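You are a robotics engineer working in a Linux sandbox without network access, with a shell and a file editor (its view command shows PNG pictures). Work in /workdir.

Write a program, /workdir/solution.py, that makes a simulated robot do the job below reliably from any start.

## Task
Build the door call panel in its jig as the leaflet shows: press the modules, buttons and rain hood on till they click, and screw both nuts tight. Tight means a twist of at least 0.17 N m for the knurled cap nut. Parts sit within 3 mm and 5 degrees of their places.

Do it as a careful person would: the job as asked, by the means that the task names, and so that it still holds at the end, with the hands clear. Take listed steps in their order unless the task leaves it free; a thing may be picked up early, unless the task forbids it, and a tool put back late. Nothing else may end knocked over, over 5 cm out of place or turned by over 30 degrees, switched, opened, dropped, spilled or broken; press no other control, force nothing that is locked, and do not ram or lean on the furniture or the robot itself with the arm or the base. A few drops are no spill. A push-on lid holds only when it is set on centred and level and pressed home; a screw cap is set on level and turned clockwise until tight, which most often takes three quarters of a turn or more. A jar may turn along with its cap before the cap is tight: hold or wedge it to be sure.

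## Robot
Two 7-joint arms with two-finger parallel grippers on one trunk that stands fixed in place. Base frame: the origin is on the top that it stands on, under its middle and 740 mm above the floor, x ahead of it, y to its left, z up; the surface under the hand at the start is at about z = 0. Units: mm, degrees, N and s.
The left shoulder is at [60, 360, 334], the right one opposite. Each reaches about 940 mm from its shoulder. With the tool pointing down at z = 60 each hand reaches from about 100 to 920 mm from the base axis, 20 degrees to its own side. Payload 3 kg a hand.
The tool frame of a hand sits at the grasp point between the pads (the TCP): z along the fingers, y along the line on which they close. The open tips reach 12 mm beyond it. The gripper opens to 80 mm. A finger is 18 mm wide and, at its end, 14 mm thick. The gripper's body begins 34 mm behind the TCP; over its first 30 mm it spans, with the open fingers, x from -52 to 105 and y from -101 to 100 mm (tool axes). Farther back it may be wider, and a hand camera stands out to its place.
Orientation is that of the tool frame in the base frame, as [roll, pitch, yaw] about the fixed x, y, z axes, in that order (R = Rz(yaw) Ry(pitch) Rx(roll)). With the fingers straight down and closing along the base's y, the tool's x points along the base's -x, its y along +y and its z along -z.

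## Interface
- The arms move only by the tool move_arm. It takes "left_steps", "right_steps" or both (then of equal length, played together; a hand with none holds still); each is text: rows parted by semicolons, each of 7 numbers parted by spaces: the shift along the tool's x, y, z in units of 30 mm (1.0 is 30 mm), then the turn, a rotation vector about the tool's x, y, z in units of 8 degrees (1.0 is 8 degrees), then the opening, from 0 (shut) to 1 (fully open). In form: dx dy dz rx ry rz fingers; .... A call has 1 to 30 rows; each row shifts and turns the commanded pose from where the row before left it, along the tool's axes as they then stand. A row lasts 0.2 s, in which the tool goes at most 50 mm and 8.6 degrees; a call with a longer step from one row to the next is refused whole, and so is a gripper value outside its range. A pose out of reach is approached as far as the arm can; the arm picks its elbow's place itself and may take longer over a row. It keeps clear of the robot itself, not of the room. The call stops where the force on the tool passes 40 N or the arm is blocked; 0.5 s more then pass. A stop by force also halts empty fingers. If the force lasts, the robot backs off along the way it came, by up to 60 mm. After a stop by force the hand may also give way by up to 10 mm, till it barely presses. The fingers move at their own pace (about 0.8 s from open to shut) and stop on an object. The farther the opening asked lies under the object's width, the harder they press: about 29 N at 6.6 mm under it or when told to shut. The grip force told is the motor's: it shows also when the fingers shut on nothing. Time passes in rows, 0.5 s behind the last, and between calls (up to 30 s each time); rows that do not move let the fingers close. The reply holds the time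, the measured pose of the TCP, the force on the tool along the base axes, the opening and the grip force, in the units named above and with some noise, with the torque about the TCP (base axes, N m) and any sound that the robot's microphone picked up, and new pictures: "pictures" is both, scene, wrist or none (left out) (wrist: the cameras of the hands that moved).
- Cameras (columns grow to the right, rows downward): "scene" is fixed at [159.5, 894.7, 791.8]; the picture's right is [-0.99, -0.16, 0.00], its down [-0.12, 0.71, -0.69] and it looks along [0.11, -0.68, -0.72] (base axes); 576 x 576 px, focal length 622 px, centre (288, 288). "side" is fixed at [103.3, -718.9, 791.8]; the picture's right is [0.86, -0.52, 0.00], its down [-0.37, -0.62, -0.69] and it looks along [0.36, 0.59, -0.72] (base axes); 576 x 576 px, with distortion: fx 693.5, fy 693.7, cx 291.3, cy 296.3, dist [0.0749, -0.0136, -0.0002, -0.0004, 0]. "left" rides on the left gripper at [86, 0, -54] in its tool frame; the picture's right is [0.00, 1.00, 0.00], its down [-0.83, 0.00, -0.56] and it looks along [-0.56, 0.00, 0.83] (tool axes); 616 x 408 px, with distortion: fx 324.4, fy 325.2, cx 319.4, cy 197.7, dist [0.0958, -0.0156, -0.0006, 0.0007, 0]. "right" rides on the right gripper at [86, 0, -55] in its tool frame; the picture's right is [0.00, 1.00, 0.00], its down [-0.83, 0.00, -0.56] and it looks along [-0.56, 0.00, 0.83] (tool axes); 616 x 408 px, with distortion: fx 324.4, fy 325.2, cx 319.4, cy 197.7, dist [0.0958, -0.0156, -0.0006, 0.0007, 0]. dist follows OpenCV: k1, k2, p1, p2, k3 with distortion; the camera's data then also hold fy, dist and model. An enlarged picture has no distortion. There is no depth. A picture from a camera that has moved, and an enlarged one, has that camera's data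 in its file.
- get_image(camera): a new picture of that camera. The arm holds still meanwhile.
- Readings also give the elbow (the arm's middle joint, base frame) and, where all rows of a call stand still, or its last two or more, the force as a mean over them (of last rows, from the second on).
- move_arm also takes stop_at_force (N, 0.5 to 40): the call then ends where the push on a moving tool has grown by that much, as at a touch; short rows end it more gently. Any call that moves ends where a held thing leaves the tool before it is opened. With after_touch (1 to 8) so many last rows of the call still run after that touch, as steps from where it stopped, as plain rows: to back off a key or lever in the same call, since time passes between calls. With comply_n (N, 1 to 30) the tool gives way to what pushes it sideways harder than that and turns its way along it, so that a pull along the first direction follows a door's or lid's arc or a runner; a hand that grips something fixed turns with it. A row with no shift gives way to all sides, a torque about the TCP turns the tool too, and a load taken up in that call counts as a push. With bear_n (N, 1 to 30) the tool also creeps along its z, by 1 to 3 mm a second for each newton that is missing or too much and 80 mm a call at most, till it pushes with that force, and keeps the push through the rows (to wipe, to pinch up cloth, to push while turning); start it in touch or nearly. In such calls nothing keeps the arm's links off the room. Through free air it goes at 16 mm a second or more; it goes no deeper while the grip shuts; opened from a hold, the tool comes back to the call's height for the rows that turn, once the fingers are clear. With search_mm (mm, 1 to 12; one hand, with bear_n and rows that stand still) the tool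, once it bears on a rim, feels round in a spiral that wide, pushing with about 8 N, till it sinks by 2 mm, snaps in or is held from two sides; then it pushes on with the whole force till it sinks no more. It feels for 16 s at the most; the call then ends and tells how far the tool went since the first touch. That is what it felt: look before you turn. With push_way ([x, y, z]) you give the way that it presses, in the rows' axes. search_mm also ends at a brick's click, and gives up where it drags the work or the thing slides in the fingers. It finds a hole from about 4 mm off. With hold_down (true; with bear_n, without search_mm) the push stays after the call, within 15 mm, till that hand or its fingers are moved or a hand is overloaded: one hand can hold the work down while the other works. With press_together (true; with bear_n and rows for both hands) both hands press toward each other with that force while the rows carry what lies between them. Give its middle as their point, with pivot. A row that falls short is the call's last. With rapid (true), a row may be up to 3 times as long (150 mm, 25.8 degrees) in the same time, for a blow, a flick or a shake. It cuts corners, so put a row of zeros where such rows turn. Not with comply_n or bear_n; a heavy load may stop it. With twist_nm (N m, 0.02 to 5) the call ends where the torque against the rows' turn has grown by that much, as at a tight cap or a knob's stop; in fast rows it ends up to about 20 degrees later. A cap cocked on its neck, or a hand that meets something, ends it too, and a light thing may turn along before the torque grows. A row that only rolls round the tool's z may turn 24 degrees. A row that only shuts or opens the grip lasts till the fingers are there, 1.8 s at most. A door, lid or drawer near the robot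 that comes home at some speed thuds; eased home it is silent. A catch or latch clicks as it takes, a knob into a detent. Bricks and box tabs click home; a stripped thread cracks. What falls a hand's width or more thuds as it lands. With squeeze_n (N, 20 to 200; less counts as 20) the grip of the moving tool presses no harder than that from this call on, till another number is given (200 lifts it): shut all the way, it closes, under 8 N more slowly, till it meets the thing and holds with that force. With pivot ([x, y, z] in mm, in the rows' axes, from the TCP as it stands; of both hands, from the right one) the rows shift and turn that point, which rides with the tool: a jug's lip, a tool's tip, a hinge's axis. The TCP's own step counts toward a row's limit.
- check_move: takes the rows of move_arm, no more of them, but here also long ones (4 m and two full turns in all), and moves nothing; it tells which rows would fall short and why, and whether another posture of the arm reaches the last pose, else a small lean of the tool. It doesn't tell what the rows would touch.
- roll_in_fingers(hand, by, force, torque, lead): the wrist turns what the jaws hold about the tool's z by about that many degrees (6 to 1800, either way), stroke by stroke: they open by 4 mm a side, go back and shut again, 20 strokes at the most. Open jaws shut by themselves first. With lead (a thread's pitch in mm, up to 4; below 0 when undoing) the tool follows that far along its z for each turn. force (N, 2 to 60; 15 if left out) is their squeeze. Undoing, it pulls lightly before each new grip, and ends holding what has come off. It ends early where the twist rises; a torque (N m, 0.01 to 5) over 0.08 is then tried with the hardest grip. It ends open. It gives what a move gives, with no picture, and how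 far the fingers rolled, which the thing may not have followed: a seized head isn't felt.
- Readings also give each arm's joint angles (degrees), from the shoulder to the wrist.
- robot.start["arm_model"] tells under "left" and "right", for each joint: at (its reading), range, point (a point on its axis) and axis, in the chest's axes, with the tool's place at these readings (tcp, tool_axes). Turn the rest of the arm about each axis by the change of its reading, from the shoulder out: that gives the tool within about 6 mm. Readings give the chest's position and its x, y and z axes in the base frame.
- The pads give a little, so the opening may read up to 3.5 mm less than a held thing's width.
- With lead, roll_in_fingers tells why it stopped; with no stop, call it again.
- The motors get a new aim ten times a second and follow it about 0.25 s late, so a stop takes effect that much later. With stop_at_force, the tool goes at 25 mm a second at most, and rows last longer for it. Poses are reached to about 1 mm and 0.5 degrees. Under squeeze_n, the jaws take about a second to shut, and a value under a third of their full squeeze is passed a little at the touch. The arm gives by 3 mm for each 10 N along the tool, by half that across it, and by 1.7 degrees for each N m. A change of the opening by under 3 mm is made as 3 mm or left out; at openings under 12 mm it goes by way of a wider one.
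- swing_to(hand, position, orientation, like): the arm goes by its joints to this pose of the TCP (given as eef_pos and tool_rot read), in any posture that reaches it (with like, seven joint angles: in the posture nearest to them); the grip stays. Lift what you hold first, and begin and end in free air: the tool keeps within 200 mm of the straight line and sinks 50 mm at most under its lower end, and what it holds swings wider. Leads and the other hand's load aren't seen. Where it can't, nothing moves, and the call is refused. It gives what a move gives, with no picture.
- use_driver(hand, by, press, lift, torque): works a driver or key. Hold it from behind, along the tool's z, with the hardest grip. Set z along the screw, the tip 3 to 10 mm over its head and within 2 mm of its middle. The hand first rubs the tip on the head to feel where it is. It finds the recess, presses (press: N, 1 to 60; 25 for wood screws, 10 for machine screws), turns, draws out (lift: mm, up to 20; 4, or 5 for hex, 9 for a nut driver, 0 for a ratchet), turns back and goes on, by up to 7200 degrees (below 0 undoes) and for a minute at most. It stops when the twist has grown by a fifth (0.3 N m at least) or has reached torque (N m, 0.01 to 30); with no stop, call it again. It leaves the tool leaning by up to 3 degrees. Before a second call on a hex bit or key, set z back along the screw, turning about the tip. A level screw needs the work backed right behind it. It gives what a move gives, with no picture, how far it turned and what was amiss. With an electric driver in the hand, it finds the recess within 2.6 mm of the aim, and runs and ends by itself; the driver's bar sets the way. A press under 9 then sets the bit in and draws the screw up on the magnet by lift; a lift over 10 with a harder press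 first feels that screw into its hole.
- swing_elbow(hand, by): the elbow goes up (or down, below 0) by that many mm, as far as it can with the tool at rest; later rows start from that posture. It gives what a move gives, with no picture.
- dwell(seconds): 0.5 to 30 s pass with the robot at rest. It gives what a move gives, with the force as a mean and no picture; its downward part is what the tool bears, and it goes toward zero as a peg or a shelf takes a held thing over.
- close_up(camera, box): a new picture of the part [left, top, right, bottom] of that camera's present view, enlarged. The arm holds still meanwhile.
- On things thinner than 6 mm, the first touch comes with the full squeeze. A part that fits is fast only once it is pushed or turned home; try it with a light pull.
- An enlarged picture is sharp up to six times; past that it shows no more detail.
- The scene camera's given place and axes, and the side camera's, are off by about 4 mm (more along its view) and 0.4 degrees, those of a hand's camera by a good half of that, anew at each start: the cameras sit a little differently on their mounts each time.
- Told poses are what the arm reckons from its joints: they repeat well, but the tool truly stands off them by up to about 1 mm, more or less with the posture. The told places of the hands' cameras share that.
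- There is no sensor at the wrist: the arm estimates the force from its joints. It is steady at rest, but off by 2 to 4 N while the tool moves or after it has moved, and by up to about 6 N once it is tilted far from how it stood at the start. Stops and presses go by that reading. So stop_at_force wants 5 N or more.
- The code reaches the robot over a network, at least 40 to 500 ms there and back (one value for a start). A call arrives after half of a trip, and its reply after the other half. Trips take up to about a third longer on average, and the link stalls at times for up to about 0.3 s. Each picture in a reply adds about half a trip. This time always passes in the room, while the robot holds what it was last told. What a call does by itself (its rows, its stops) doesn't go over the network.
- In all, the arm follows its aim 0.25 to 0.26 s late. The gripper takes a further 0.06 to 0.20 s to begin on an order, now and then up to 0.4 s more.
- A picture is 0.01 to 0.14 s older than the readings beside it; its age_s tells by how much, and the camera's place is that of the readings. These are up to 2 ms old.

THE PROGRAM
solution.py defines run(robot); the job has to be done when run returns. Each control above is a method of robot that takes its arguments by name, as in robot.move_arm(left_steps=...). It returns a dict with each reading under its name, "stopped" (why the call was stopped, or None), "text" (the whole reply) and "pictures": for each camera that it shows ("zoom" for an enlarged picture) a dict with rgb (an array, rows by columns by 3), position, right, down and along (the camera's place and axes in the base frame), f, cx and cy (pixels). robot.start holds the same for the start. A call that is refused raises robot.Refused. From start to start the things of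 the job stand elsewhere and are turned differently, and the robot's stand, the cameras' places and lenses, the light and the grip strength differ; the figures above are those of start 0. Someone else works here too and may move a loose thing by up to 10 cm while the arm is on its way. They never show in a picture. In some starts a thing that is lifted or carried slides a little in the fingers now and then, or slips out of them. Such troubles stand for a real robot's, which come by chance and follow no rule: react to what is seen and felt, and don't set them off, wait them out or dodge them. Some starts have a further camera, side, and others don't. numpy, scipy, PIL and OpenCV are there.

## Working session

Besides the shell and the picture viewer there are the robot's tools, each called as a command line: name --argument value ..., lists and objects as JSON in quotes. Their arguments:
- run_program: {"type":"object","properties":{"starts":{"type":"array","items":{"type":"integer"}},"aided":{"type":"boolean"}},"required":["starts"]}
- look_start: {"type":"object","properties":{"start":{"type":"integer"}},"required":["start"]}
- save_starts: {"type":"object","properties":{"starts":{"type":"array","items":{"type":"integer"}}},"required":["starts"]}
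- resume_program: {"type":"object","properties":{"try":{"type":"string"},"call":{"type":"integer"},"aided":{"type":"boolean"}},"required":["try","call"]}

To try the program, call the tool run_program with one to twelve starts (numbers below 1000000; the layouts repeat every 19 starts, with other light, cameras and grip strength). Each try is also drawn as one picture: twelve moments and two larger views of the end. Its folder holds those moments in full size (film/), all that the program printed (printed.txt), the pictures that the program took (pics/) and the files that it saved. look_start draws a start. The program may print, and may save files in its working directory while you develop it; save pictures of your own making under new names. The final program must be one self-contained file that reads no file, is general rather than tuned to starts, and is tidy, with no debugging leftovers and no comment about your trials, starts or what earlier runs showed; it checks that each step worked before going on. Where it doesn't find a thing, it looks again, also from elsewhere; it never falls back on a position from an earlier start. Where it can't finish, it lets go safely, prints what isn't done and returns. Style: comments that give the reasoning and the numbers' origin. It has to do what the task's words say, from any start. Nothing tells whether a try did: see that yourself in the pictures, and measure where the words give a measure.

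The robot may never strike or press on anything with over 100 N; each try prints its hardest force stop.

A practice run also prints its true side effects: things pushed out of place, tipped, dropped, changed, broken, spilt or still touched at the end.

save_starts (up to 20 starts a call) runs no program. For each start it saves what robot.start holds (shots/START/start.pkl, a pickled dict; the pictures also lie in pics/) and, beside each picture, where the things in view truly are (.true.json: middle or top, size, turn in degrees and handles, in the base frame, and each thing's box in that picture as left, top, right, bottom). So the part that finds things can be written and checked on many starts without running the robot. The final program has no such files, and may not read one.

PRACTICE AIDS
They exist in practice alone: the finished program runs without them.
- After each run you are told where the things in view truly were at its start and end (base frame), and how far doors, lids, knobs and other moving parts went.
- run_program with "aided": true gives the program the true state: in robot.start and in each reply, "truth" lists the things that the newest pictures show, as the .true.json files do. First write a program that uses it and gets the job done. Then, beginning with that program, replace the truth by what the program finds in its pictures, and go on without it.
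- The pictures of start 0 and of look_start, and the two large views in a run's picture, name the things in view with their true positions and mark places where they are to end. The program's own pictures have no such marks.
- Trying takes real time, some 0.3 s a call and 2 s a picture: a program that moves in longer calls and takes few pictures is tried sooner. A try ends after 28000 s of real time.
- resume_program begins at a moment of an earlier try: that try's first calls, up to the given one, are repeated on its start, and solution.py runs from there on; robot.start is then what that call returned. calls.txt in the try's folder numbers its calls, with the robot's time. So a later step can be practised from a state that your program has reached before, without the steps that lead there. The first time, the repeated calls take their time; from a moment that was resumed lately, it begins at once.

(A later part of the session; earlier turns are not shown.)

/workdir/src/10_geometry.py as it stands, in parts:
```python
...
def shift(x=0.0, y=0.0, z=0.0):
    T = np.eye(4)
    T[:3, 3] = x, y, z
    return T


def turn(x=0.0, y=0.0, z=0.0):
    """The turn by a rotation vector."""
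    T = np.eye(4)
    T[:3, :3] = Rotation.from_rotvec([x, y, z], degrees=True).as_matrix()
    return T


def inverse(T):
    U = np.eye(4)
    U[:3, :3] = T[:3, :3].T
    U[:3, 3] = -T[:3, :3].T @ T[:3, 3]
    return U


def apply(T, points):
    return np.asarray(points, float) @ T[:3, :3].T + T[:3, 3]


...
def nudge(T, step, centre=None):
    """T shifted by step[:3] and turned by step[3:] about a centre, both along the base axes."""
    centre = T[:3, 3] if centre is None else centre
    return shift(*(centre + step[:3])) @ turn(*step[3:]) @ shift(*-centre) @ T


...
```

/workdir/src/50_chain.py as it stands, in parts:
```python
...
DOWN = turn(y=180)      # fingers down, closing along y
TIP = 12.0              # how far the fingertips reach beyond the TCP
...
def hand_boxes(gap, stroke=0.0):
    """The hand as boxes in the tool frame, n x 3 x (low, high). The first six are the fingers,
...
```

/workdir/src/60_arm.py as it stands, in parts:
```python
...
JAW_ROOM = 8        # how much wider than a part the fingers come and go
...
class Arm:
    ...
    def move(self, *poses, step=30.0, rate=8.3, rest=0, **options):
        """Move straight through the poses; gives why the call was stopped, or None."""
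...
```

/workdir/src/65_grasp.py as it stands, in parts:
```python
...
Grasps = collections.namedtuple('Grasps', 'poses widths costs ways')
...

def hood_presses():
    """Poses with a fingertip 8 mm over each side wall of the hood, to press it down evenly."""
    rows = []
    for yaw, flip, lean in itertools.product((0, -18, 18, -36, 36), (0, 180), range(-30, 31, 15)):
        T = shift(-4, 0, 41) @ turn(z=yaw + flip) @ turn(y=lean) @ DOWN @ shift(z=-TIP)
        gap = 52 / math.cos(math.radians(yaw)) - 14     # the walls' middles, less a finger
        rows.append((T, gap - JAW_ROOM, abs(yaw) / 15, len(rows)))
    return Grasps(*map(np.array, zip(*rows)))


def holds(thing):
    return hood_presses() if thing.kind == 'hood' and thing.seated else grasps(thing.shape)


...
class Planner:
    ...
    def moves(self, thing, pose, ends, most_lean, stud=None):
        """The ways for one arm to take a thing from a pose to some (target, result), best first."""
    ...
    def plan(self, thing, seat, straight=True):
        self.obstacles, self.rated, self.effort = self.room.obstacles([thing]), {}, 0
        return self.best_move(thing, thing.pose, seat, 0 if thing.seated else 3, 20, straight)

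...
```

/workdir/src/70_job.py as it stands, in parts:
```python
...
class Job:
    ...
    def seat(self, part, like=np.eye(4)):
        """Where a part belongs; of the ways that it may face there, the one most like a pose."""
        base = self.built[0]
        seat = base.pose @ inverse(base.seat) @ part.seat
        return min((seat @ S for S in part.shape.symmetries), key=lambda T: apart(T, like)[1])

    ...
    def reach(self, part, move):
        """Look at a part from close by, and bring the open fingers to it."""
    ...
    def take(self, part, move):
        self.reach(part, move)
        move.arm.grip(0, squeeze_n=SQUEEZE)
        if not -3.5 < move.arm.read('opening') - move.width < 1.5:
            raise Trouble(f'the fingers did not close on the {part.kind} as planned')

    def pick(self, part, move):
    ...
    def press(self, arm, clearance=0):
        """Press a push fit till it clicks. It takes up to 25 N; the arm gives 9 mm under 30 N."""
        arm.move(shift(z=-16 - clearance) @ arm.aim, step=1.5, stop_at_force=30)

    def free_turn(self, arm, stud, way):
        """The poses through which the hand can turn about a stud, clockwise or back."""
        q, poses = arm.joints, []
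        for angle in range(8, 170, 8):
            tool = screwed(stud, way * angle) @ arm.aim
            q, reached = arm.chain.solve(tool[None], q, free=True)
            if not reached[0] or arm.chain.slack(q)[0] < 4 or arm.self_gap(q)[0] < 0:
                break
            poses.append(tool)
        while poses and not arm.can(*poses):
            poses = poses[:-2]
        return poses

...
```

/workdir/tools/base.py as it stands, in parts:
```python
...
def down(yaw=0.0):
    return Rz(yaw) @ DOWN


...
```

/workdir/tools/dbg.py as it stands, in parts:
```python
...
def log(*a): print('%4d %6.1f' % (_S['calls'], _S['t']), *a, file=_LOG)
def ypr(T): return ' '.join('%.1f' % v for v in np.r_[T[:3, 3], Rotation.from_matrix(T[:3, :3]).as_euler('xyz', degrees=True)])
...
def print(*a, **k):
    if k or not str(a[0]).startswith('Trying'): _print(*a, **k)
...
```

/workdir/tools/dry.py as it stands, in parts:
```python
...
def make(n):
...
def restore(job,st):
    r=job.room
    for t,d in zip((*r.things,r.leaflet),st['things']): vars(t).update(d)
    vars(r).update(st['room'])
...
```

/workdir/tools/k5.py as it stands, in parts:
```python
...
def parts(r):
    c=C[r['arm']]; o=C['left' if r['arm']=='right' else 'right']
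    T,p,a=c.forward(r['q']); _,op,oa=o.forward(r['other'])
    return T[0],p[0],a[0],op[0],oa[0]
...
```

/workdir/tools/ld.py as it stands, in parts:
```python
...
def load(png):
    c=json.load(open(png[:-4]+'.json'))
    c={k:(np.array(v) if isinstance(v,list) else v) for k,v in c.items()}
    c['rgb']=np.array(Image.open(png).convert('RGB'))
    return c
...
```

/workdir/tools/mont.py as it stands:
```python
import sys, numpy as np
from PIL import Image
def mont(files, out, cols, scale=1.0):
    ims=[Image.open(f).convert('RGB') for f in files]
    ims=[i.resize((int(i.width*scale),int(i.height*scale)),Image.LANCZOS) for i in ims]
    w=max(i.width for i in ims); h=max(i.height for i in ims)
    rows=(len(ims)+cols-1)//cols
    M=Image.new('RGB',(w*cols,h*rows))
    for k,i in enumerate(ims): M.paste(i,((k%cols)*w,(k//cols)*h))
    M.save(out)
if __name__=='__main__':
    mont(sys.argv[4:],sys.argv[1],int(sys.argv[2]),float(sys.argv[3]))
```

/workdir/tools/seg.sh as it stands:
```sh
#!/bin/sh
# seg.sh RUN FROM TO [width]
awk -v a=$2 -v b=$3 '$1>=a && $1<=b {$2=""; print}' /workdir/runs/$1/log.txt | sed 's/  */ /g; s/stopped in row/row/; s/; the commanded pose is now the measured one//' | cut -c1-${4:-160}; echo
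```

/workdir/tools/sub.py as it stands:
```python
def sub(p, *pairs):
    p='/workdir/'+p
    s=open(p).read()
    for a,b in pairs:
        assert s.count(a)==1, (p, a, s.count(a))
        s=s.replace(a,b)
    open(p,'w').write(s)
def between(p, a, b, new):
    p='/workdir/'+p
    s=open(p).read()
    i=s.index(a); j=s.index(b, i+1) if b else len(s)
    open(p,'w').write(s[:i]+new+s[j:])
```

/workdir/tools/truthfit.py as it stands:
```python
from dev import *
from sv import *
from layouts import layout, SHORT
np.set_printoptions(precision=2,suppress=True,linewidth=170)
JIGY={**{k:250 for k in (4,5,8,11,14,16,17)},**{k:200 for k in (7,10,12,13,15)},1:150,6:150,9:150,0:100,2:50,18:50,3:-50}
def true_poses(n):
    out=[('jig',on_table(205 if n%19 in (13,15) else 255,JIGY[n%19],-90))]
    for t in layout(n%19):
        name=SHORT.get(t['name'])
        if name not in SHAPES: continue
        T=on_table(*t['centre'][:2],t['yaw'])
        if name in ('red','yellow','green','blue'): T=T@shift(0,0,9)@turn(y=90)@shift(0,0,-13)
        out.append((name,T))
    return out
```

```bash
cd /workdir && for d in runs/046_start40{09,11,12,13,14,16,17,18,19,22,26} runs/038_start30{03,08,11,14,16,18,20}; do echo "== ${d#runs/}"; awk '/PLAN/{h=($4=="hood")} h&&/PLAN/{p=$7" w"$11" "$13" G "$15" "$16" "$17" "$18" "$19" "$20} h&&/ press /{s=$0; gsub(/ +/," ",s); sub(/.* press/,"",s); print p,"|",substr(s,1,100)}' $d/log.txt | head -7; done
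```

```text
== 046_start4009
right w55 15/15 G -9.6 0.0 27.2 180.0 -15.0 0.0 |  r z 64.7 F [-1.4, -1.3, 3.5] M [0.22, -0.15, 0.07] o 55.1 30.8 STOP heard: snap
== 046_start4011
right w55 30/30 G -13.3 0.0 27.8 180.0 -30.0 0.0 |  r z 64.7 F [2.5, -3.9, 3.7] M [0.45, 0.06, 0.02] o 55.1 39.2 STOP heard: snap
== 046_start4012
right w55 30/30 G -0.2 0.0 27.8 180.0 -30.0 180.0 |  r z 64.9 F [0.0, 3.4, -0.9] M [-0.12, -0.15, 0.18] o 54.6 39.5 STOP heard: snap
== 046_start4013
right w42 0/0 G -4.0 -0.0 53.0 180.0 0.0 -36.0 |  r z 82.1 F [0.0, -2.6, 5.1] M [0.01, -0.06, 0.09] o 49.3 0.3 STOP heard: snap
== 046_start4014
right w42 30/30 G 0.9 3.5 51.4 -180.0 -30.0 -144.0 |  r z 82.4 F [1.3, 1.3, 2.9] M [-0.2, -0.01, -0.1] o 50.0 0.9 STOP
right w42 0/0 G -4.0 -0.0 53.0 180.0 0.0 -36.0 |  r z 81.7 F [1.4, 1.5, 2.5] M [-0.11, 0.01, -0.19] o 50.0 0.0 STOP heard: snap
== 046_start4016
right w33 -31/-31 G 1.7 1.9 51.4 180.0 30.0 18.0 |  r z 85.0 F [-1.5, 0.8, 4.0] M [-0.03, -0.21, 0.0] o 40.8 0.4 STOP
right w33 30/30 G 1.7 1.9 51.4 -180.0 -30.0 -162.0 |  r z 84.9 F [-0.1, 2.5, 5.4] M [-0.33, -0.1, 0.03] o 40.9 0.3 STOP
right w42 15/15 G -6.5 1.8 52.6 180.0 -15.0 -36.0 |  r z 84.9 F [0.6, 0.9, 4.3] M [0.08, 0.09, 0.14] o 49.8 0.6 STOP
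right w33 0/0 G -4.0 0.0 53.0 180.0 0.0 18.0 |  r z 82.3 F [-0.3, 1.5, 2.5] M [0.0, 0.12, 0.07] o 40.8 0.0 STOP heard: snap
== 046_start4017
right w42 -15/-15 G -1.5 1.8 52.6 180.0 15.0 36.0 |  r z 85.0 F [1.6, 3.5, 2.5] M [-0.28, -0.05, 0.25] o 50.2 0.1 STOP
right w42 30/30 G 0.9 3.5 51.4 -180.0 -30.0 -144.0 |  r z 85.5 F [0.6, 1.3, 2.1] M [-0.07, -0.21, 0.12] o 50.2 0.8 STOP
right w42 0/0 G -4.0 0.0 53.0 180.0 0.0 144.0 |  r z 82.5 F [0.3, 0.8, 1.9] M [0.02, -0.13, 0.05] o 49.9 0.1 STOP heard: snap
== 046_start4018
right w55 0/0 G -6.8 0.0 27.0 180.0 0.0 180.0 |  r z 63.5 F [0.8, 1.1, 1.3] M [0.05, 0.14, 0.01] o 55.0 30.3 STOP heard: snap
== 046_start4019
right w55 -30/-30 G 0.8 0.0 29.5 180.0 30.0 0.0 |  r z 66.5 F [-2.9, -7.9, 26.7] M [0.06, 0.5, 0.13] o 54.2 32.5 heard: snap
== 046_start4022
right w42 -30/-30 G 0.9 3.5 51.4 180.0 30.0 36.0 |  r z 82.8 F [-1.0, -1.5, 3.1] M [0.2, -0.12, -0.14] o 49.9 0.3 STOP
right w42 -30/-30 G 0.9 3.5 51.4 180.0 30.0 36.0 |  r z 84.2 F [0.4, 1.1, 3.5] M [0.11, 0.03, -0.02] o 50.2 0.4 STOP
right w42 -30/-30 G 0.9 3.5 51.4 180.0 30.0 36.0 |  r z 84.0 F [-0.3, -1.0, 3.0] M [0.39, -0.12, -0.27] o 50.2 0.4 STOP
right w42 -30/-30 G 0.9 3.5 51.4 180.0 30.0 36.0 |  r z 84.6 F [0.4, -1.2, 2.7] M [0.47, -0.03, -0.15] o 50.2 0.8 STOP
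right w42 -30/-30 G 0.9 3.5 51.4 180.0 30.0 36.0 |  r z 84.2 F [-0.6, -1.0, 3.8] M [0.45, -0.11, -0.19] o 50.2 0.6 STOP
right w42 -30/-30 G 0.9 3.5 51.4 180.0 30.0 36.0 |  r z 83.1 F [0.6, 0.5, 0.7] M [0.04, -0.02, 0.04] o 49.9 0.1 STOP
right w42 -30/-30 G 0.9 3.5 51.4 180.0 30.0 36.0 |  r z 84.4 F [-1.5, 1.3, 4.2] M [0.16, -0.15, -0.2] o 49.9 0.5 STOP
== 046_start4026
right w42 0/0 G -4.0 -0.0 53.0 180.0 0.0 -36.0 |  r z 82.2 F [0.9, -2.5, 2.1] M [0.1, 0.23, -0.25] o 49.7 0.0 STOP heard: snap
== 038_start3003
right w55 -15/-15 G -3.9 0.0 27.2 180.0 15.0 0.0 |  r z 64.1 F [-0.8, 1.5, -0.6] M [0.21, 0.12, -0.04] o 55.0 27.9 STOP heard: snap
== 038_start3008
right w55 0/0 G -6.8 0.0 27.0 180.0 0.0 0.0 |  r z 64.2 F [-0.9, 1.6, 2.2] M [-0.04, -0.19, -0.02] o 55.0 34.5 STOP heard: snap
== 038_start3011
right w55 0/0 G -6.8 0.0 27.0 180.0 0.0 180.0 |  r z 64.9 F [-3.4, -1.7, -0.2] M [0.2, -0.17, 0.36] o 54.6 32.0 STOP heard: snap
== 038_start3014
right w38 -15/-15 G -1.3 1.6 52.6 180.0 15.0 30.0 |  r z 84.2 F [0.3, 0.2, 3.9] M [0.02, -0.08, 0.02] o 46.1 0.6 STOP
right w38 -15/-15 G -1.3 1.6 52.6 180.0 15.0 30.0 |  r z 84.7 F [0.8, 0.4, 2.5] M [0.02, -0.14, 0.15] o 46.1 0.2 STOP
right w32 15/15 G -1.0 0.8 52.6 -180.0 -15.0 -165.0 |  r z 83.8 F [1.0, 1.3, 3.9] M [-0.19, 0.1, 0.17] o 40.0 0.0 STOP heard: snap
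== 038_start3016
right w38 -15/-15 G -1.3 1.6 52.6 180.0 15.0 30.0 |  r z 85.2 F [0.0, 2.2, 4.0] M [-0.23, -0.2, -0.12] o 46.1 0.3 STOP
right w38 0/0 G -4.0 0.0 53.0 180.0 0.0 150.0 |  r z 82.6 F [-2.4, -12.1, 23.3] M [-0.25, -0.15, 0.08] o 46.0 0.0 heard: snap
== 038_start3018
right w38 0/0 G -4.0 -0.0 53.0 180.0 0.0 -30.0 |  r z 81.7 F [0.9, 0.0, 4.1] M [0.17, 0.03, 0.13] o 46.2 0.1 STOP heard: snap
== 038_start3020
right w55 0/0 G -6.8 0.0 27.0 180.0 0.0 0.0 |  r z 64.2 F [1.7, 1.2, -0.2] M [0.2, 0.36, 0.06] o 55.0 33.7 STOP heard: snap
```

```bash
cd /workdir; sed -n 25,73p src/10_geometry.py; grep -n "TIP\b" src/50_chain.py | head; grep -n "def hand_boxes" -A28 src/50_chain.py
```

```text
def turn(x=0.0, y=0.0, z=0.0):
    """The turn by a rotation vector."""
    T = np.eye(4)
    T[:3, :3] = Rotation.from_rotvec([x, y, z], degrees=True).as_matrix()
    return T


def inverse(T):
    U = np.eye(4)
    U[:3, :3] = T[:3, :3].T
    U[:3, 3] = -T[:3, :3].T @ T[:3, 3]
    return U


def apply(T, points):
    return np.asarray(points, float) @ T[:3, :3].T + T[:3, 3]


def rotvec(T):
    return Rotation.from_matrix(T[:3, :3]).as_rotvec(degrees=True)


def nudge(T, step, centre=None):
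    """T shifted by step[:3] and turned by step[3:] about a centre, both along the base axes."""
    centre = T[:3, 3] if centre is None else centre
    return shift(*(centre + step[:3])) @ turn(*step[3:]) @ shift(*-centre) @ T


def difference(A, B):
    """The nudge that takes pose A to pose B."""
    return np.r_[B[:3, 3] - A[:3, 3], rotvec(B @ inverse(A))]


def apart(A, B):
    """Distance and angle between two poses."""
    step = difference(A, B)
    return norm(step[:3]), norm(step[3:])


def norm(v):
    return float(np.linalg.norm(v))


def heading(v):
    return math.degrees(math.atan2(v[1], v[0]))


def on_table(x, y, yaw):
    return shift(x, y, 0) @ turn(z=yaw)
8:TIP = 12.0              # how far the fingertips reach beyond the TCP
20:    finger = [(9, h + 14, -6, TIP), (10.5, h + 20, -12, -6), (11, h + 27, -34, -12)]
16:def hand_boxes(gap, stroke=0.0):
17-    """The hand as boxes in the tool frame, n x 3 x (low, high). The first six are the fingers,
18-    on their way from a gap to one that is wider by the stroke; the last is the wrist."""
19-    g, h = gap / 2, (gap + stroke) / 2
20-    finger = [(9, h + 14, -6, TIP), (10.5, h + 20, -12, -6), (11, h + 27, -34, -12)]
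21-    boxes = [[(-x, x), sorted((g * side, y * side)), (z0, z1)]
22-             for x, y, z0, z1 in finger for side in (-1, 1)]
23-    return np.array(boxes + [
24-        [(-20, 20), (-102, 102), (-100, -34)], [(-32, 32), (-82, 82), (-100, -60)],     # body
25-        [(0, 108), (-22, 22), (-90, -60)], [(77, 98), (-22, 22), (-60, -47)],           # camera
26-        [(-53, 0), (-16, 16), (-80, -42)], [(-50, 50), (-50, 50), (-170, -100)]])       # plug, wrist
27-
28-
29-def box_corners(boxes):
30-    return np.array([corner for box in boxes for corner in itertools.product(*box)])
31-
32-
33-def box_distance(boxes, points):
34-    """Distance of each point from the nearest box; 0 inside one."""
35-    outside = np.abs(points[..., None, :] - boxes.mean(2)) - np.ptp(boxes, axis=2) / 2
36-    return np.sqrt(np.square(np.maximum(outside, 0)).sum(-1).min(-1))
37-
38-
39-def sphere_gap(own, others):
40-    """The least gap between each set of own spheres (n x m x 4) and the others (k x 4)."""
41-    if not len(others):
42-        return np.full(len(own), np.inf)
43-    gaps = cdist(own[..., :3].reshape(-1, 3), others[:, :3]) - others[:, 3]
44-    return (gaps.min(1).reshape(own.shape[:2]) - own[..., 3]).min(1)
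```

```bash
cd /workdir/tools; cat > /tmp/e.py <<'EOF'
from sub import *
between('src/65_grasp.py','def hood_presses(','def holds(','''def hood_press(yaw, lean, gap):
    """The best (cost, pose) with the tips 8 mm over the hood's side walls, for a push straight down.

    The hood clicks only under a push through its middle, and its walls slope down to the front.
    So a hand that turns or leans is shifted and rolled till its tips meet them at once and at
    opposite points.
    """
    x = np.arange(-27.5, 28)
    walls = np.array([np.c_[x, 0 * x + y, np.minimum(33, 34.5 - 0.6 * x)] for y in (-26, 26)])
    shifts = np.mgrid[-12:13:2, -6:7:2, 0:1].reshape(3, -1).T
    found = []
    for roll in range(-12, 13):
        T = turn(z=yaw) @ turn(x=roll) @ turn(y=lean) @ DOWN @ shift(z=-TIP)
        # The heights of the hand at which each point of a wall lies in the planes of a tip's faces.
        points = apply(inverse(T), walls - shifts[:, None, None])
        heights = (points[..., None] - hand_boxes(gap)[:2, None]) / (T[2, :3, None] + 1e-9)
        enter, leave = heights.max(-1).min(-1), heights.min(-1).max(-1)
        enter[enter < leave] = -99
        first = enter.max(2)
        touching = enter > first[..., None] - 0.3
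        middle = (touching @ x / touching.sum(2)).mean(1)
        margin = np.abs(np.abs((points[..., 1] * touching).sum(2) / touching.sum(2)) - gap / 2 - 7).max(1)
        costs = np.ptp(first, axis=1) + np.abs(middle) / 2.5 + (margin / 6) ** 2 + 9 * (first.min(1) < 0)
        i = costs.argmin()
        found.append((costs[i], shift(*shifts[i, :2], first[i].max() + 8) @ T))
    return min(found, key=lambda entry: entry[0])


@functools.lru_cache(maxsize=None)
def hood_presses():
    rows = []
    for yaw, lean in itertools.product(range(-48, 49, 12), range(-30, 31, 15)):
        gap = 52 / math.cos(math.radians(yaw)) - 14     # between the walls' middles, less a finger
        cost, T = hood_press(yaw, lean, gap)
        for flip in (0, 180):
            rows.append((T @ turn(z=flip), gap - JAW_ROOM, cost + abs(yaw) / 15 + abs(lean) / 15, len(rows)))
    return Grasps(*map(np.array, zip(*rows)))


''')
sub('src/70_job.py',('''            self.reach(part, move)
            self.press(arm, 8)
''','''            self.reach(part, move)
            self.press(arm, 8)
            if not self.room.snapped:
                self.rock(arm, part)
'''),
('''    def free_turn(self''','''    def rock(self, arm, part):
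        """Keep pressing and rock from finger to finger, so that at some point both bear alike."""
        axis = np.cross(arm.aim[:3, 1], (0, 0, 1))
        poses = [nudge(arm.aim, np.r_[0, 0, 0, angle * axis], part.middle + (0, 0, 12))
                 for angle in (-1, 1, 5, -5, 0)]
        arm.move(*poses, rate=0.8, bear_n=30, push_way=list(-arm.aim[2, :3]))

    def free_turn(self'''))
EOF
python3 - < /tmp/e.py; cat > /tmp/t.py <<'EOF'
from dry import *
t0=time.time()
for yaw in (0,12,24,36,48):
    for lean in (-30,-15,0,15,30):
        gap=52/math.cos(math.radians(yaw))-14
        c,T=hood_press(yaw,lean,gap); print(yaw,lean,'%.2f'%c,apply(T,[0,0,12]).round(1),'roll %.0f'%math.degrees(math.asin(T[2,1])),end=' | ')
    print()
print(time.time()-t0)
r,job=make(4022); restore(job,pickle.load(open('/workdir/runs/046_start4022/state_1261.pkl','rb')))
t=job.parts[-1]; P=job.planner; m=P.plan(t,job.seat(t))
for m in P.moves(t,t.pose,[(t.pose,None)],30)[:8]: print(m.arm.name,'%.1f'%m.cost,m.width,ypr(m.grasp))
EOF
OMP_NUM_THREADS=1 python3 - < /tmp/t.py
```

```text
0 -30 0.20 [ 8.   0.  45.3] roll 0 | 0 -15 0.00 [ 8.   0.  43.3] roll 0 | 0 0 0.00 [ 6.  0. 41.] roll 0 | 0 15 0.00 [-8.   0.  43.3] roll 0 | 0 30 0.20 [-8.   0.  45.3] roll 0 | 
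12 -30 0.25 [ 8.   0.  44.5] roll 2 | 12 -15 0.19 [ 8.   2.  42.4] roll 2 | 12 0 0.20 [ 6.  0. 41.] roll 0 | 12 15 0.18 [-4.   0.  42.2] roll 2 | 12 30 0.31 [-6.   0.  44.1] roll 3 | 
24 -30 0.34 [ 6.   6.  43.1] roll 6 | 24 -15 0.49 [ 6.   6.  40.9] roll 5 | 24 0 0.46 [ 4.   6.  39.6] roll 4 | 24 15 0.83 [ 0.   4.  40.7] roll 6 | 24 30 0.15 [-6.   2.  42.5] roll 7 | 
36 -30 0.60 [ 6.   6.  40.5] roll 9 | 36 -15 0.84 [ 6.   6.  38.9] roll 8 | 36 0 0.36 [ 2.   6.  37.9] roll 7 | 36 15 0.69 [ 0.   6.  37.2] roll 8 | 36 30 0.57 [-2.   6.  36.5] roll 9 | 
48 -30 0.75 [ 4.   6.  37.7] roll 11 | 48 -15 1.36 [ 2.   6.  36.7] roll 9 | 48 0 1.30 [ 2.   6.  35.2] roll 11 | 48 15 1.27 [ 0.   6.  34.4] roll 11 | 48 30 0.77 [-2.   6.  33.4] roll 12 | 
1.9886729717254639
right 9.2 55.712780592959646 [3.62, 9.01, 43.55, -166.21, 29.28, 54.84]
right 9.2 42.275534829989056 [3.46, 6.52, 48.71, -171.72, 14.85, 38.14]
right 9.3 42.275534829989056 [3.81, 8.21, 46.8, -169.64, 29.59, 41.16]
right 10.5 55.712780592959646 [3.72, 6.83, 45.82, -168.62, 14.72, 50.93]
```

```bash
cd /workdir; sed -i 's/np.mgrid\[-12:13:2, -6:7:2, 0:1\]/np.mgrid[-10:11:2, -10:11:2, 0:1]/; s/for roll in range(-12, 13):/for roll in range(-15, 16):/' src/65_grasp.py; tools/seg.sh 046_start4013 325 372 150; tools/seg.sh 046_start4017 375 430 150; tools/seg.sh 046_start4026 400 520 150 | grep -v view_seat
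```

```text
328 fit view_seat panel sup 0.70 by [0.53 -0.18 -0.08 0.01 0.01 0.04] 256.4 250.7 9.9 -0.0 0.0 -90.1
334 fit reach speaker sup 0.74 by [-0.17 0.82 0.74 -0.01 -0.00 -0.00] 204.7 -91.6 0.9 0.0 -0.0 -91.7
338 grip r z 24.5 F [0.4, 0.3, 1.4] M [-0.17, -0.01, 0.23] o 29.4 34.3
347 fit view_load speaker sup 0.73 by [1.47 -0.03 0.89 0.01 2.75 -0.05]
350 lower 0.98
352 fit view_load speaker sup 0.40 by [-0.43 -0.00 -1.66 0.04 0.72 -0.02]
352 fit view_load speaker sup 0.47 by [-3.74 -0.02 4.74 0.02 -0.01 -0.03]
352 fit view_load speaker sup 0.48 by [1.27 0.05 -2.47 0.09 13.68 0.16]
352 fit view_load speaker sup 0.48 by [4.17 -0.06 5.50 -0.07 -5.71 -0.13]
352 HIGH speaker mean [0.31 -6.18 -13.40] max -10.6
355 fit view_load speaker sup 0.35 by [5.88 0.01 2.20 -0.03 2.92 0.05]
355 fit view_load speaker sup 0.68 by [-6.88 0.03 -3.88 0.01 3.24 0.11]
355 fit view_load speaker sup 0.46 by [-0.22 0.04 -8.13 0.06 7.78 0.14]
358 lower 9.28
360 fit view_load speaker sup 0.49 by [0.34 -0.24 -3.15 -0.29 0.38 -0.23]
360 fit view_load speaker sup 0.52 by [2.79 0.01 -1.01 0.04 -4.50 0.00]
360 fit view_load speaker sup 0.53 by [-1.87 0.04 -4.77 0.07 2.17 0.10]
360 fit view_load speaker sup 0.46 by [-1.34 0.01 -6.30 -0.03 1.35 0.03]
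360 HIGH speaker mean [-1.09 -2.67 11.19] max 11.5
361 insert r z 48.0 F [-0.1, 0.1, 3.1] M [-0.14, -0.2, 0.02] o 29.4 34.4 STOP the right tool went since the first touch: [-2.1, -1.8, -9.7] row 4 (rig
363 fit view_load speaker sup 0.37 by [1.89 0.03 -0.78 -0.06 -2.13 0.11]
363 TROUBLE the speaker does not show in the fingers as it should
366 REFUSED swing_to it found no way there; nothing moved [ 45. 35. 38. 108. 81. -10. -144.] from [ 40. 49. 50. 94. 108. -25. -139.] other [-153. 12. 

376 fit reach speaker sup 0.73 by [-0.58 -0.58 1.15 0.01 -0.01 -0.23] 531.2 88.8 1.3 0.0 -0.0 13.8
380 grip r z 25.2 F [0.5, -1.0, 0.8] M [0.08, 0.07, 0.11] o 29.1 36.4
389 fit view_load speaker sup 0.73 by [1.28 0.03 1.32 -0.08 3.59 0.08]
392 lower 1.85
394 fit view_load speaker sup 0.40 by [-1.04 0.08 -2.51 0.21 1.80 0.04]
394 fit view_load speaker sup 0.51 by [-2.81 -0.03 4.07 -0.08 -0.45 -0.06]
394 fit view_load speaker sup 0.52 by [3.24 -0.04 3.22 -0.00 13.44 -0.08]
394 fit view_load speaker sup 0.53 by [-3.03 -0.04 -2.78 -0.03 -0.50 -0.07]
394 fit view_load speaker sup 0.47 by [-4.68 0.01 0.04 -0.02 -0.41 0.02]
394 fit view_load speaker sup 0.48 by [1.34 0.00 -0.77 -0.02 13.47 0.02]
394 fit view_load speaker sup 0.48 by [-4.95 0.00 -6.75 -0.00 -0.45 0.01]
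394 HIGH speaker mean [-0.01 6.25 3.64] max 3.8
397 fit view_load speaker sup 0.65 by [5.99 -0.06 -2.42 -0.19 -3.06 -0.03]
400 lower 1.19
402 fit view_load speaker sup 0.46 by [-0.85 -0.02 -0.77 -0.05 3.39 -0.00]
402 fit view_load speaker sup 0.50 by [1.89 -0.00 1.40 -0.02 1.04 0.01]
402 fit view_load speaker sup 0.49 by [7.66 0.09 1.47 0.18 16.09 0.26]
402 fit view_load speaker sup 0.45 by [0.53 -0.01 3.84 -0.12 -2.85 -0.02]
402 fit view_load speaker sup 0.47 by [2.12 0.00 -4.98 0.02 2.95 0.02]
402 fit view_load speaker sup 0.50 by [0.89 -0.01 -2.11 -0.05 0.15 0.02]
402 fit view_load speaker sup 0.47 by [-4.29 0.01 0.73 -0.16 3.38 0.02]
402 fit view_load speaker sup 0.47 by [-5.07 -0.03 -5.56 -0.05 3.26 -0.04]
402 down speaker mean [0.09 1.05 2.26] max 3.4
403 insert r z 48.3 F [-0.2, 0.4, 1.9] M [-0.19, -0.06, -0.07] o 29.1 36.3 STOP the right tool went since the first touch: [-2.1, -0.6, -0.2] row 4 (r
405 fit view_load speaker sup 0.40 by [-0.14 0.08 -1.85 -0.20 0.26 0.19]
405 fit view_load speaker sup 0.46 by [-2.14 0.18 5.79 -0.57 0.20 0.39]
405 fit view_load speaker sup 0.47 by [2.45 0.13 6.26 -0.66 13.63 0.26]
405 fit view_load speaker sup 0.50 by [-4.28 0.01 0.55 -0.21 -0.36 0.07]
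405 fit view_load speaker sup 0.51 by [1.33 0.03 0.11 -0.27 13.24 0.09]
405 HIGH speaker mean [-1.91 10.80 1.99] max 2.3
408 fit view_load speaker sup 0.29 by [1.90 -0.02 2.43 0.04 -2.96 -0.08]
408 fit view_load speaker sup 0.71 by [7.38 -0.04 -2.42 0.27 -12.76 -0.14]
408 fit view_load speaker sup 0.48 by [6.76 -0.21 -2.75 -0.09 0.02 -0.54]
408 fit view_load speaker sup 0.71 by [6.65 -0.03 -2.51 0.24 1.14 -0.12]
408 fit view_load speaker sup 0.70 by [13.47 -0.02 -0.77 0.23 14.70 -0.10]
408 fit view_load speaker sup 0.63 by [1.38 -0.04 -0.56 0.20 -4.39 -0.15]
408 fit view_load speaker sup 0.59 by [1.94 -0.04 -6.84 0.17 -1.40 -0.17]
411 lower 0.43
413 fit view_load speaker sup 0.35 by [-0.15 0.00 -1.57 -0.01 1.34 0.01]
413 fit view_load speaker sup 0.52 by [3.76 -0.16 4.81 -0.55 -6.64 -0.29]
413 HIGH speaker mean [0.52 -6.45 -13.34] max -10.9
414 TROUBLE the speaker does not go onto its seat
421 fit view_load speaker sup 0.40 by [4.28 -0.04 4.08 0.01 3.89 -0.11]
421 fit view_load speaker sup 0.75 by [-6.81 0.11 -3.38 0.38 3.17 0.24]
424 lower 5.09
424 TROUBLE something lies in the way on the table

408 fit reach speaker sup 0.77 by [-4.69 -0.26 1.01 -0.00 0.01 -0.42] 385.3 -240.3 1.0 0.0 -0.0 179.6
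412 grip r z 24.6 F [-0.4, -0.6, 0.2] M [0.08, 0.19, -0.04] o 29.0 39.1
420 fit view_load speaker sup 0.76 by [0.90 0.08 0.75 -0.22 2.16 0.20]
423 lower 2.55
425 fit view_load speaker sup 0.39 by [-1.30 -0.00 -1.95 -0.07 1.06 0.03]
425 fit view_load speaker sup 0.48 by [-1.06 -0.05 3.53 -0.16 0.70 -0.10]
425 fit view_load speaker sup 0.50 by [-0.42 -0.08 -2.93 -0.06 3.34 -0.19]
425 HIGH speaker mean [0.13 4.81 3.17] max 4.4
426 insert r z 47.9 F [-0.2, 0.0, 0.5] M [-0.08, 0.28, -0.21] o 29.0 39.2 STOP the right tool went since the first touch: [-1.4, -3.2, 0.7] row 4 (rig
428 fit view_load speaker sup 0.35 by [-3.35 0.02 2.79 -0.09 2.17 0.07]
428 fit view_load speaker sup 0.47 by [3.66 0.02 5.44 -0.03 10.82 0.10]
428 fit view_load speaker sup 0.52 by [-4.87 0.01 2.80 -0.15 7.71 0.04]
428 fit view_load speaker sup 0.47 by [5.42 0.09 -0.89 -0.05 15.07 0.22]
428 HIGH speaker mean [-0.89 15.28 0.12] max 3.5
431 fit view_load speaker sup 0.42 by [-0.36 -0.00 0.53 0.04 -0.17 -0.01]
431 fit view_load speaker sup 0.47 by [8.24 -0.19 -1.35 -0.22 0.81 -0.40]
431 fit view_load speaker sup 0.57 by [2.34 -0.16 -2.52 -0.20 -8.45 -0.32]
434 lower 17.29
436 fit view_load speaker sup 0.54 by [-0.28 -0.08 -0.49 -0.03 -0.19 -0.09]
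436 fit view_load speaker sup 0.60 by [8.17 0.05 0.17 0.06 5.58 0.16]
436 fit view_load speaker sup 0.62 by [9.51 0.19 -3.84 0.21 -1.25 0.49]
436 fit view_load speaker sup 0.57 by [2.94 0.02 2.14 0.03 -6.09 0.05]
436 fit view_load speaker sup 0.53 by [3.74 -0.03 -4.72 -0.15 0.11 -0.04]
436 fit view_load speaker sup 0.59 by [0.90 0.13 -3.72 0.20 -8.31 0.27]
436 fit view_load speaker sup 0.57 by [-1.34 0.10 -1.56 0.07 -1.97 0.23]
436 fit view_load speaker sup 0.69 by [1.80 0.17 -4.80 0.28 -2.64 0.48]
436 fit view_load speaker sup 0.53 by [-4.77 -0.02 1.85 -0.03 -6.15 -0.01]
436 fit view_load speaker sup 0.51 by [-1.26 0.12 -8.35 0.06 -1.21 0.29]
436 fit view_load speaker sup 0.69 by [2.13 0.15 -11.39 0.33 -0.97 0.46]
436 fit view_load speaker sup 0.56 by [-5.04 0.02 -4.87 0.02 -6.08 0.05]
436 HIGH speaker mean [0.56 -6.69 21.81] max 26.7
439 fit view_load speaker sup 0.70 by [-0.39 -0.03 -0.26 -0.09 -1.82 0.01]
442 lower 5.73
444 fit view_load speaker sup 0.43 by [0.32 0.09 -0.28 0.23 0.05 0.06]
444 fit view_load speaker sup 0.47 by [3.36 -0.02 1.58 0.09 -2.25 -0.07]
444 fit view_load speaker sup 0.46 by [9.94 -0.07 1.16 0.27 13.53 -0.16]
444 fit view_load speaker sup 0.46 by [-1.51 -0.22 1.40 -0.53 0.28 -0.44]
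444 HIGH speaker mean [-0.41 0.47 5.91] max 6.2
445 insert r z 47.6 F [0.5, -0.7, 1.4] M [0.18, 0.29, -0.18] o 29.0 38.9 STOP the right tool went since the first touch: [1.6, -2.3, -4.5] row 4 (righ
447 fit view_load speaker sup 0.32 by [-2.29 0.01 -3.87 -0.09 2.85 0.05]
447 fit view_load speaker sup 0.55 by [4.10 -0.14 5.53 -0.46 -4.13 -0.26]
447 HIGH speaker mean [1.61 -6.68 -13.27] max -10.4
448 TROUBLE the speaker does not go onto its seat
455 fit view_load speaker sup 0.34 by [4.96 -0.23 3.76 -0.43 1.37 -0.15]
455 fit view_load speaker sup 0.65 by [-7.52 0.14 -5.73 0.33 -3.55 0.36]
455 fit view_load speaker sup 0.71 by [-1.30 0.16 -10.24 0.25 4.39 0.44]
458 lower -0.43
460 PLAN speaker cpu 75 right cost 4.9 w 30 lean -30/-30 G -6.8 0.0 23.5 180.0 30.0 180.0 -> seat
473 fit reach speaker sup 0.79 by [-0.23 0.85 -0.01 -0.00 0.00 -0.33] 385.1 -239.4 1.0 0.0 -0.0 179.3
477 grip r z 24.4 F [-0.6, -0.5, 0.4] M [0.09, 0.17, -0.14] o 29.0 39.6
485 fit view_load speaker sup 0.71 by [0.15 -0.03 0.97 -0.03 1.27 -0.06]
488 lower 1.02
490 fit view_load speaker sup 0.32 by [-3.41 -0.13 0.56 -0.03 1.47 -0.19]
490 fit view_load speaker sup 0.52 by [-6.59 -0.00 1.05 0.05 3.77 0.00]
490 fit view_load speaker sup 0.48 by [6.30 -0.07 2.34 -0.14 -4.70 -0.16]
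490 HIGH speaker mean [0.52 12.67 1.29] max 2.5
493 fit view_load speaker sup 0.36 by [4.47 -0.02 1.45 0.02 -1.24 -0.02]
493 fit view_load speaker sup 0.76 by [6.76 -0.00 -3.55 -0.07 -16.81 -0.01]
493 fit view_load speaker sup 0.76 by [6.35 -0.00 -3.38 -0.07 -2.85 -0.01]
493 fit view_load speaker sup 0.47 by [2.89 0.01 0.49 0.02 1.36 0.00]
493 fit view_load speaker sup 0.75 by [6.95 0.00 -10.18 -0.09 -1.03 -0.02]
493 fit view_load speaker sup 0.47 by [2.86 -0.00 -6.20 -0.09 2.05 -0.03]
496 lower 0.90
498 fit view_load speaker sup 0.32 by [0.02 0.05 -1.42 0.11 1.59 0.03]
498 fit view_load speaker sup 0.48 by [10.83 0.02 2.39 -0.01 8.10 0.07]
498 fit view_load speaker sup 0.50 by [6.34 -0.03 4.75 0.14 -2.28 -0.11]
498 HIGH speaker mean [-0.72 -6.77 -14.58] max -10.6
501 fit view_load speaker sup 0.33 by [1.84 0.13 5.22 0.12 0.11 0.13]
501 fit view_load speaker sup 0.60 by [-7.09 0.04 -4.50 -0.14 1.33 0.10]
501 fit view_load speaker sup 0.70 by [-1.50 0.03 -9.21 -0.13 7.58 0.09]
504 lower 0.48
506 fit view_load speaker sup 0.23 by [1.27 0.01 0.75 -0.04 -0.96 0.04]
506 fit view_load speaker sup 0.49 by [5.25 0.04 5.92 -0.00 15.56 0.10]
506 fit view_load speaker sup 0.57 by [6.85 -0.05 0.73 0.06 -4.21 -0.15]
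506 HIGH speaker mean [0.59 -9.90 -12.32] max -9.0
507 TROUBLE the speaker does not go onto its seat
514 fit view_load speaker sup 0.27 by [2.95 -0.01 2.08 -0.09 -4.46 0.06]
514 fit view_load speaker sup 0.51 by [-4.97 0.09 -1.52 -0.10 7.42 0.18]
514 fit view_load speaker sup 0.50 by [-4.71 0.07 -4.99 -0.21 2.86 0.25]
517 lower 21.09
517 TROUBLE something lies in the way on the table
```

```bash
cd /workdir/runs; python3 ../tools/mont.py /tmp/m.png 3 0.7 046_start4013/o0347_view_load_speaker.jpg 046_start4013/o0352_view_load_speaker.jpg 046_start4026/o0490_view_load_speaker.jpg 046_start4026/o1518_view_load_hood.jpg 046_start4019/o0671_check_seat_nut.jpg 046_start4019/o0747_reach_nut.jpg; cd ..;  tools/seg.sh 046_start4026 1495 1540 150 | grep -v view_seat | head -20;  tools/seg.sh 046_start4019 640 800 150 | grep -v "view_seat\|stroke"| head -40
```

```text
1496 stroke 168 z 63.6 aim 63.4 nut 46.2 F [1.6, 0.5, -0.4] o 23.1
1497 screw r z 63.4 F [1.5, -0.5, 0.3] M [0.01, 0.13, -0.18] o 22.0 38.5 STOP row 4 (right hand): the torque grew by the amount asked
1501 fit check_seat nut sup 0.71 by [-0.20 0.55 -0.29 -0.41 -0.07 -0.03] 256.5 120.5 45.5 -0.1 0.4 90.0
1501 fit check_seat nut sup 0.70 by [-0.38 1.67 -4.52 0.03 -0.33 3.43] 256.3 121.6 46.3 -0.3 -0.0 93.5
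1501 CHECK nut miss 0.8 [-0.55 -0.20 -0.29 0.07 -0.41 -0.03]
1501 PLAN hood cpu 220 right cost 13.7 w 55 lean 45/-30 G -19.0 0.0 4.2 0.0 45.0 0.0 -> 424.3 -31.7 27.5 150.0 90.0 0.0
1507 fit reach hood sup 0.45 by [2.43 -0.36 -0.13 0.02 0.01 0.30] 413.8 -49.9 32.9 180.0 0.1 -100.0
1511 grip r z 28.8 F [0.5, -1.0, -0.2] M [0.05, 0.11, -0.03] o 54.9 39.2
1518 fit view_load hood sup 0.39 by [-0.04 0.05 -0.35 -0.35 -0.53 0.33]
1518 TROUBLE the hood does not show in the fingers as it should
1523 fit view_load hood sup 0.45 by [0.15 -0.04 -0.17 -0.30 -0.67 0.37]
1523 fit view_load hood sup 0.45 by [4.11 0.20 1.90 -0.15 -0.58 0.62]
1523 fit view_load hood sup 0.45 by [2.08 0.19 -0.82 -0.09 -14.53 0.62]
1526 lower 0.36
1528 PLAN hood cpu 224 right cost 14.1 w 55 lean 45/-30 G -19.0 0.0 4.2 0.0 45.0 0.0 -> 424.3 -48.2 27.5 -150.0 90.0 0.0
1533 fit reach hood sup 0.45 by [3.01 -0.42 -0.18 0.02 0.02 -0.21] 416.8 -50.4 32.7 180.0 0.1 -100.2
1533 TROUBLE the hood is not where it was

643 fit reach nut sup 0.70 by [0.50 1.23 -0.11 -0.00 0.00 -0.02] 197.8 -92.3 -0.1 -0.0 0.0 -5.0
647 grip r z 17.7 F [-0.3, -1.2, -1.2] M [0.15, -0.22, 0.14] o 22.2 33.3
655 fit view_load nut sup 0.72 by [-1.96 0.03 0.81 -0.10 -0.45 0.04]
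658 lower 6.46
660 fit view_load nut sup 0.72 by [-0.44 0.05 0.30 -0.08 -0.24 0.02]
660 HIGH nut mean [0.23 0.29 6.29] max 6.4
671 fit check_seat nut sup 0.11 by [0.47 -0.32 -0.40 -4.27 3.17 -0.05] 257.4 327.7 45.3 -5.3 0.6 -30.1
671 fit check_seat nut sup 0.20 by [-1.33 2.90 1.79 25.65 4.63 0.03] 255.6 330.9 52.5 20.5 16.5 -26.9
671 TROUBLE the nut does not show on its seat
695 identify 49 0.62 nut 335.1 287.0 11.5 2.5 90.0 27.1 | 0.27 hood
695 PLAN nut cpu 75 left cost 12.4 w 23 lean 45/-30 G -7.8 0.0 13.8 180.0 45.0 180.0 -> 430.0 140.0 0.0 0.0 0.0 -150.0
701 fit reach nut sup 0.67 by [-0.18 -1.45 0.06 -0.00 0.00 0.42] 334.9 285.6 11.6 169.8 90.0 -165.3
705 grip l z 19.2 F [1.2, 1.5, 1.2] M [-0.34, 0.08, -0.03] o 23.0 33.2
712 fit view_load nut sup 0.79 by [0.79 0.05 -0.93 -0.09 0.08 0.09]
715 lower -0.75
717 PLAN nut cpu 86 right cost 6.0 w 23 lean -15/-15 G 1.6 2.7 17.8 180.0 15.0 60.0 -> seat
747 fit reach nut sup 0.26 by [-4.51 -4.73 -0.07 0.00 0.00 -0.21] 425.5 135.3 -0.1 -0.0 -0.0 -150.2
747 TROUBLE the nut is not where it was
768 identify 49 0.79 nut 423.9 138.8 -0.1 0.0 0.0 12.4 | 0.30 hood
768 PLAN nut cpu 99 right cost 5.9 w 23 lean -15/-15 G -3.2 0.0 17.8 180.0 15.0 180.0 -> seat
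793 fit reach nut sup 0.73 by [0.45 -1.50 -0.01 0.00 -0.00 0.52] 424.3 137.3 -0.1 0.0 0.0 12.9
797 grip r z 17.6 F [0.9, -1.9, 1.3] M [0.28, 0.12, 0.18] o 22.2 32.7
```

View /tmp/m.png

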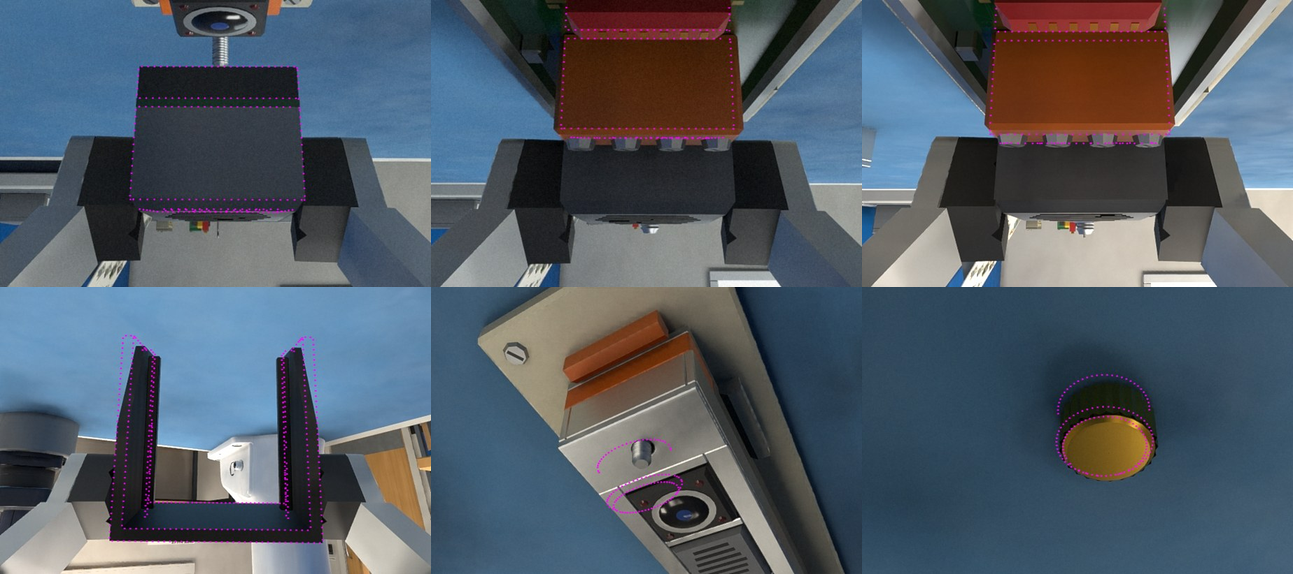

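```bash
cd /workdir; tools/seg.sh 046_start4019 655 671 200; grep -h "PLAN nut" runs/046_start4019/log.txt | head -2 | cut -c1-150; grep "identify.*hood" runs/046_start4026/log.txt | cut -c1-120 | head -8; python3 - <<'EOF'
import glob,collections,numpy as np
d=collections.defaultdict(list)
for f in glob.glob('/workdir/runs/046*/log.txt')+glob.glob('/workdir/runs/038*/log.txt'):
    for l in open(f):
        w=l.split()
        if w[2]=='fit' and w[3]=='reach': d[w[4]].append(float(w[6]))
for k,v in d.items(): print(k,len(v),np.sort(v)[:9].round(2),np.median(v))
EOF
```

```text
655 fit view_load nut sup 0.72 by [-1.96 0.03 0.81 -0.10 -0.45 0.04]
658 lower 6.46
660 fit view_load nut sup 0.72 by [-0.44 0.05 0.30 -0.08 -0.24 0.02]
660 HIGH nut mean [0.23 0.29 6.29] max 6.4
661 stroke 112 z 70.7 aim 70.7 nut 52.5 F [-0.5, -1.3, -0.8] o 22.2
671 fit view_seat panel sup 0.60 by [-0.12 -0.15 0.21 -0.01 -0.00 0.08] 257.0 198.5 10.2 0.0 -0.0 -90.0
671 fit check_seat nut sup 0.11 by [0.47 -0.32 -0.40 -4.27 3.17 -0.05] 257.4 327.7 45.3 -5.3 0.6 -30.1
671 fit check_seat nut sup 0.20 by [-1.33 2.90 1.79 25.65 4.63 0.03] 255.6 330.9 52.5 20.5 16.5 -26.9
671 TROUBLE the nut does not show on its seat

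 630 1075.8 PLAN nut cpu 52 right cost 5.7 w 23 lean -15/-15 G 1.6 2.7 17.8 180.0 15.0 60.0 -> seat
 695 1186.4 PLAN nut cpu 75 left cost 12.4 w 23 lean 45/-30 G -7.8 0.0 13.8 180.0 45.0 180.0 -> 430.0 140.0 0.0 0.0 0.0 -150.0
  44   71.6   identify 49 0.46 hood 408.7 -49.2 33.1 180.0 0.1 170.2 | 0.41 camera
  48   75.9   identify 49 0.60 hood 411.4 -49.6 33.0 -180.0 0.0 -100.3 | 0.37 camera
  72  102.8   identify 210 0.38 nut 655.8 -390.9 11.5 -6.2 90.0 71.4 | 0.32 hood
  90  134.3   identify 49 0.72 nut 193.8 206.3 -0.0 0.0 0.0 11.3 | 0.17 hood
 983 1659.9   identify 49 0.77 blue 343.0 -62.1 15.1 90.0 0.0 -148.0 | 0.36 hood
1142 1932.2   identify 49 0.67 nut 344.0 150.4 11.5 0.2 90.0 -59.6 | 0.28 hood
1541 2644.8   identify 49 0.46 hood 447.9 -56.3 0.0 -0.0 0.0 -10.0 
1543 2646.8   identify 49 0.49 hood 410.1 -49.6 -0.0 0.0 0.0 -100.4 
backplate 25 [0.62 0.66 0.67 0.68 0.68 0.68 0.69 0.69 0.7 ] 0.72
board 43 [0.12 0.69 0.7  0.7  0.71 0.72 0.72 0.72 0.72] 0.78
blue 56 [0.59 0.61 0.61 0.61 0.62 0.63 0.64 0.65 0.66] 0.76
camera 55 [0.02 0.64 0.7  0.72 0.73 0.74 0.75 0.75 0.76] 0.82
speaker 42 [0.02 0.7  0.73 0.73 0.74 0.74 0.74 0.74 0.75] 0.79
red 67 [0.   0.03 0.61 0.63 0.64 0.65 0.66 0.66 0.67] 0.78
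yellow 59 [0.   0.6  0.62 0.67 0.68 0.68 0.7  0.71 0.71] 0.77
green 67 [0.03 0.62 0.62 0.63 0.63 0.63 0.63 0.65 0.67] 0.77
reader 24 [0.01 0.71 0.73 0.73 0.74 0.75 0.75 0.76 0.76] 0.765
fascia 24 [0.78 0.82 0.82 0.83 0.84 0.85 0.85 0.85 0.86] 0.87
nut 68 [0.26 0.35 0.37 0.37 0.38 0.38 0.38 0.38 0.39] 0.66
hood 83 [0.45 0.45 0.69 0.71 0.71 0.71 0.73 0.73 0.74] 0.78
```

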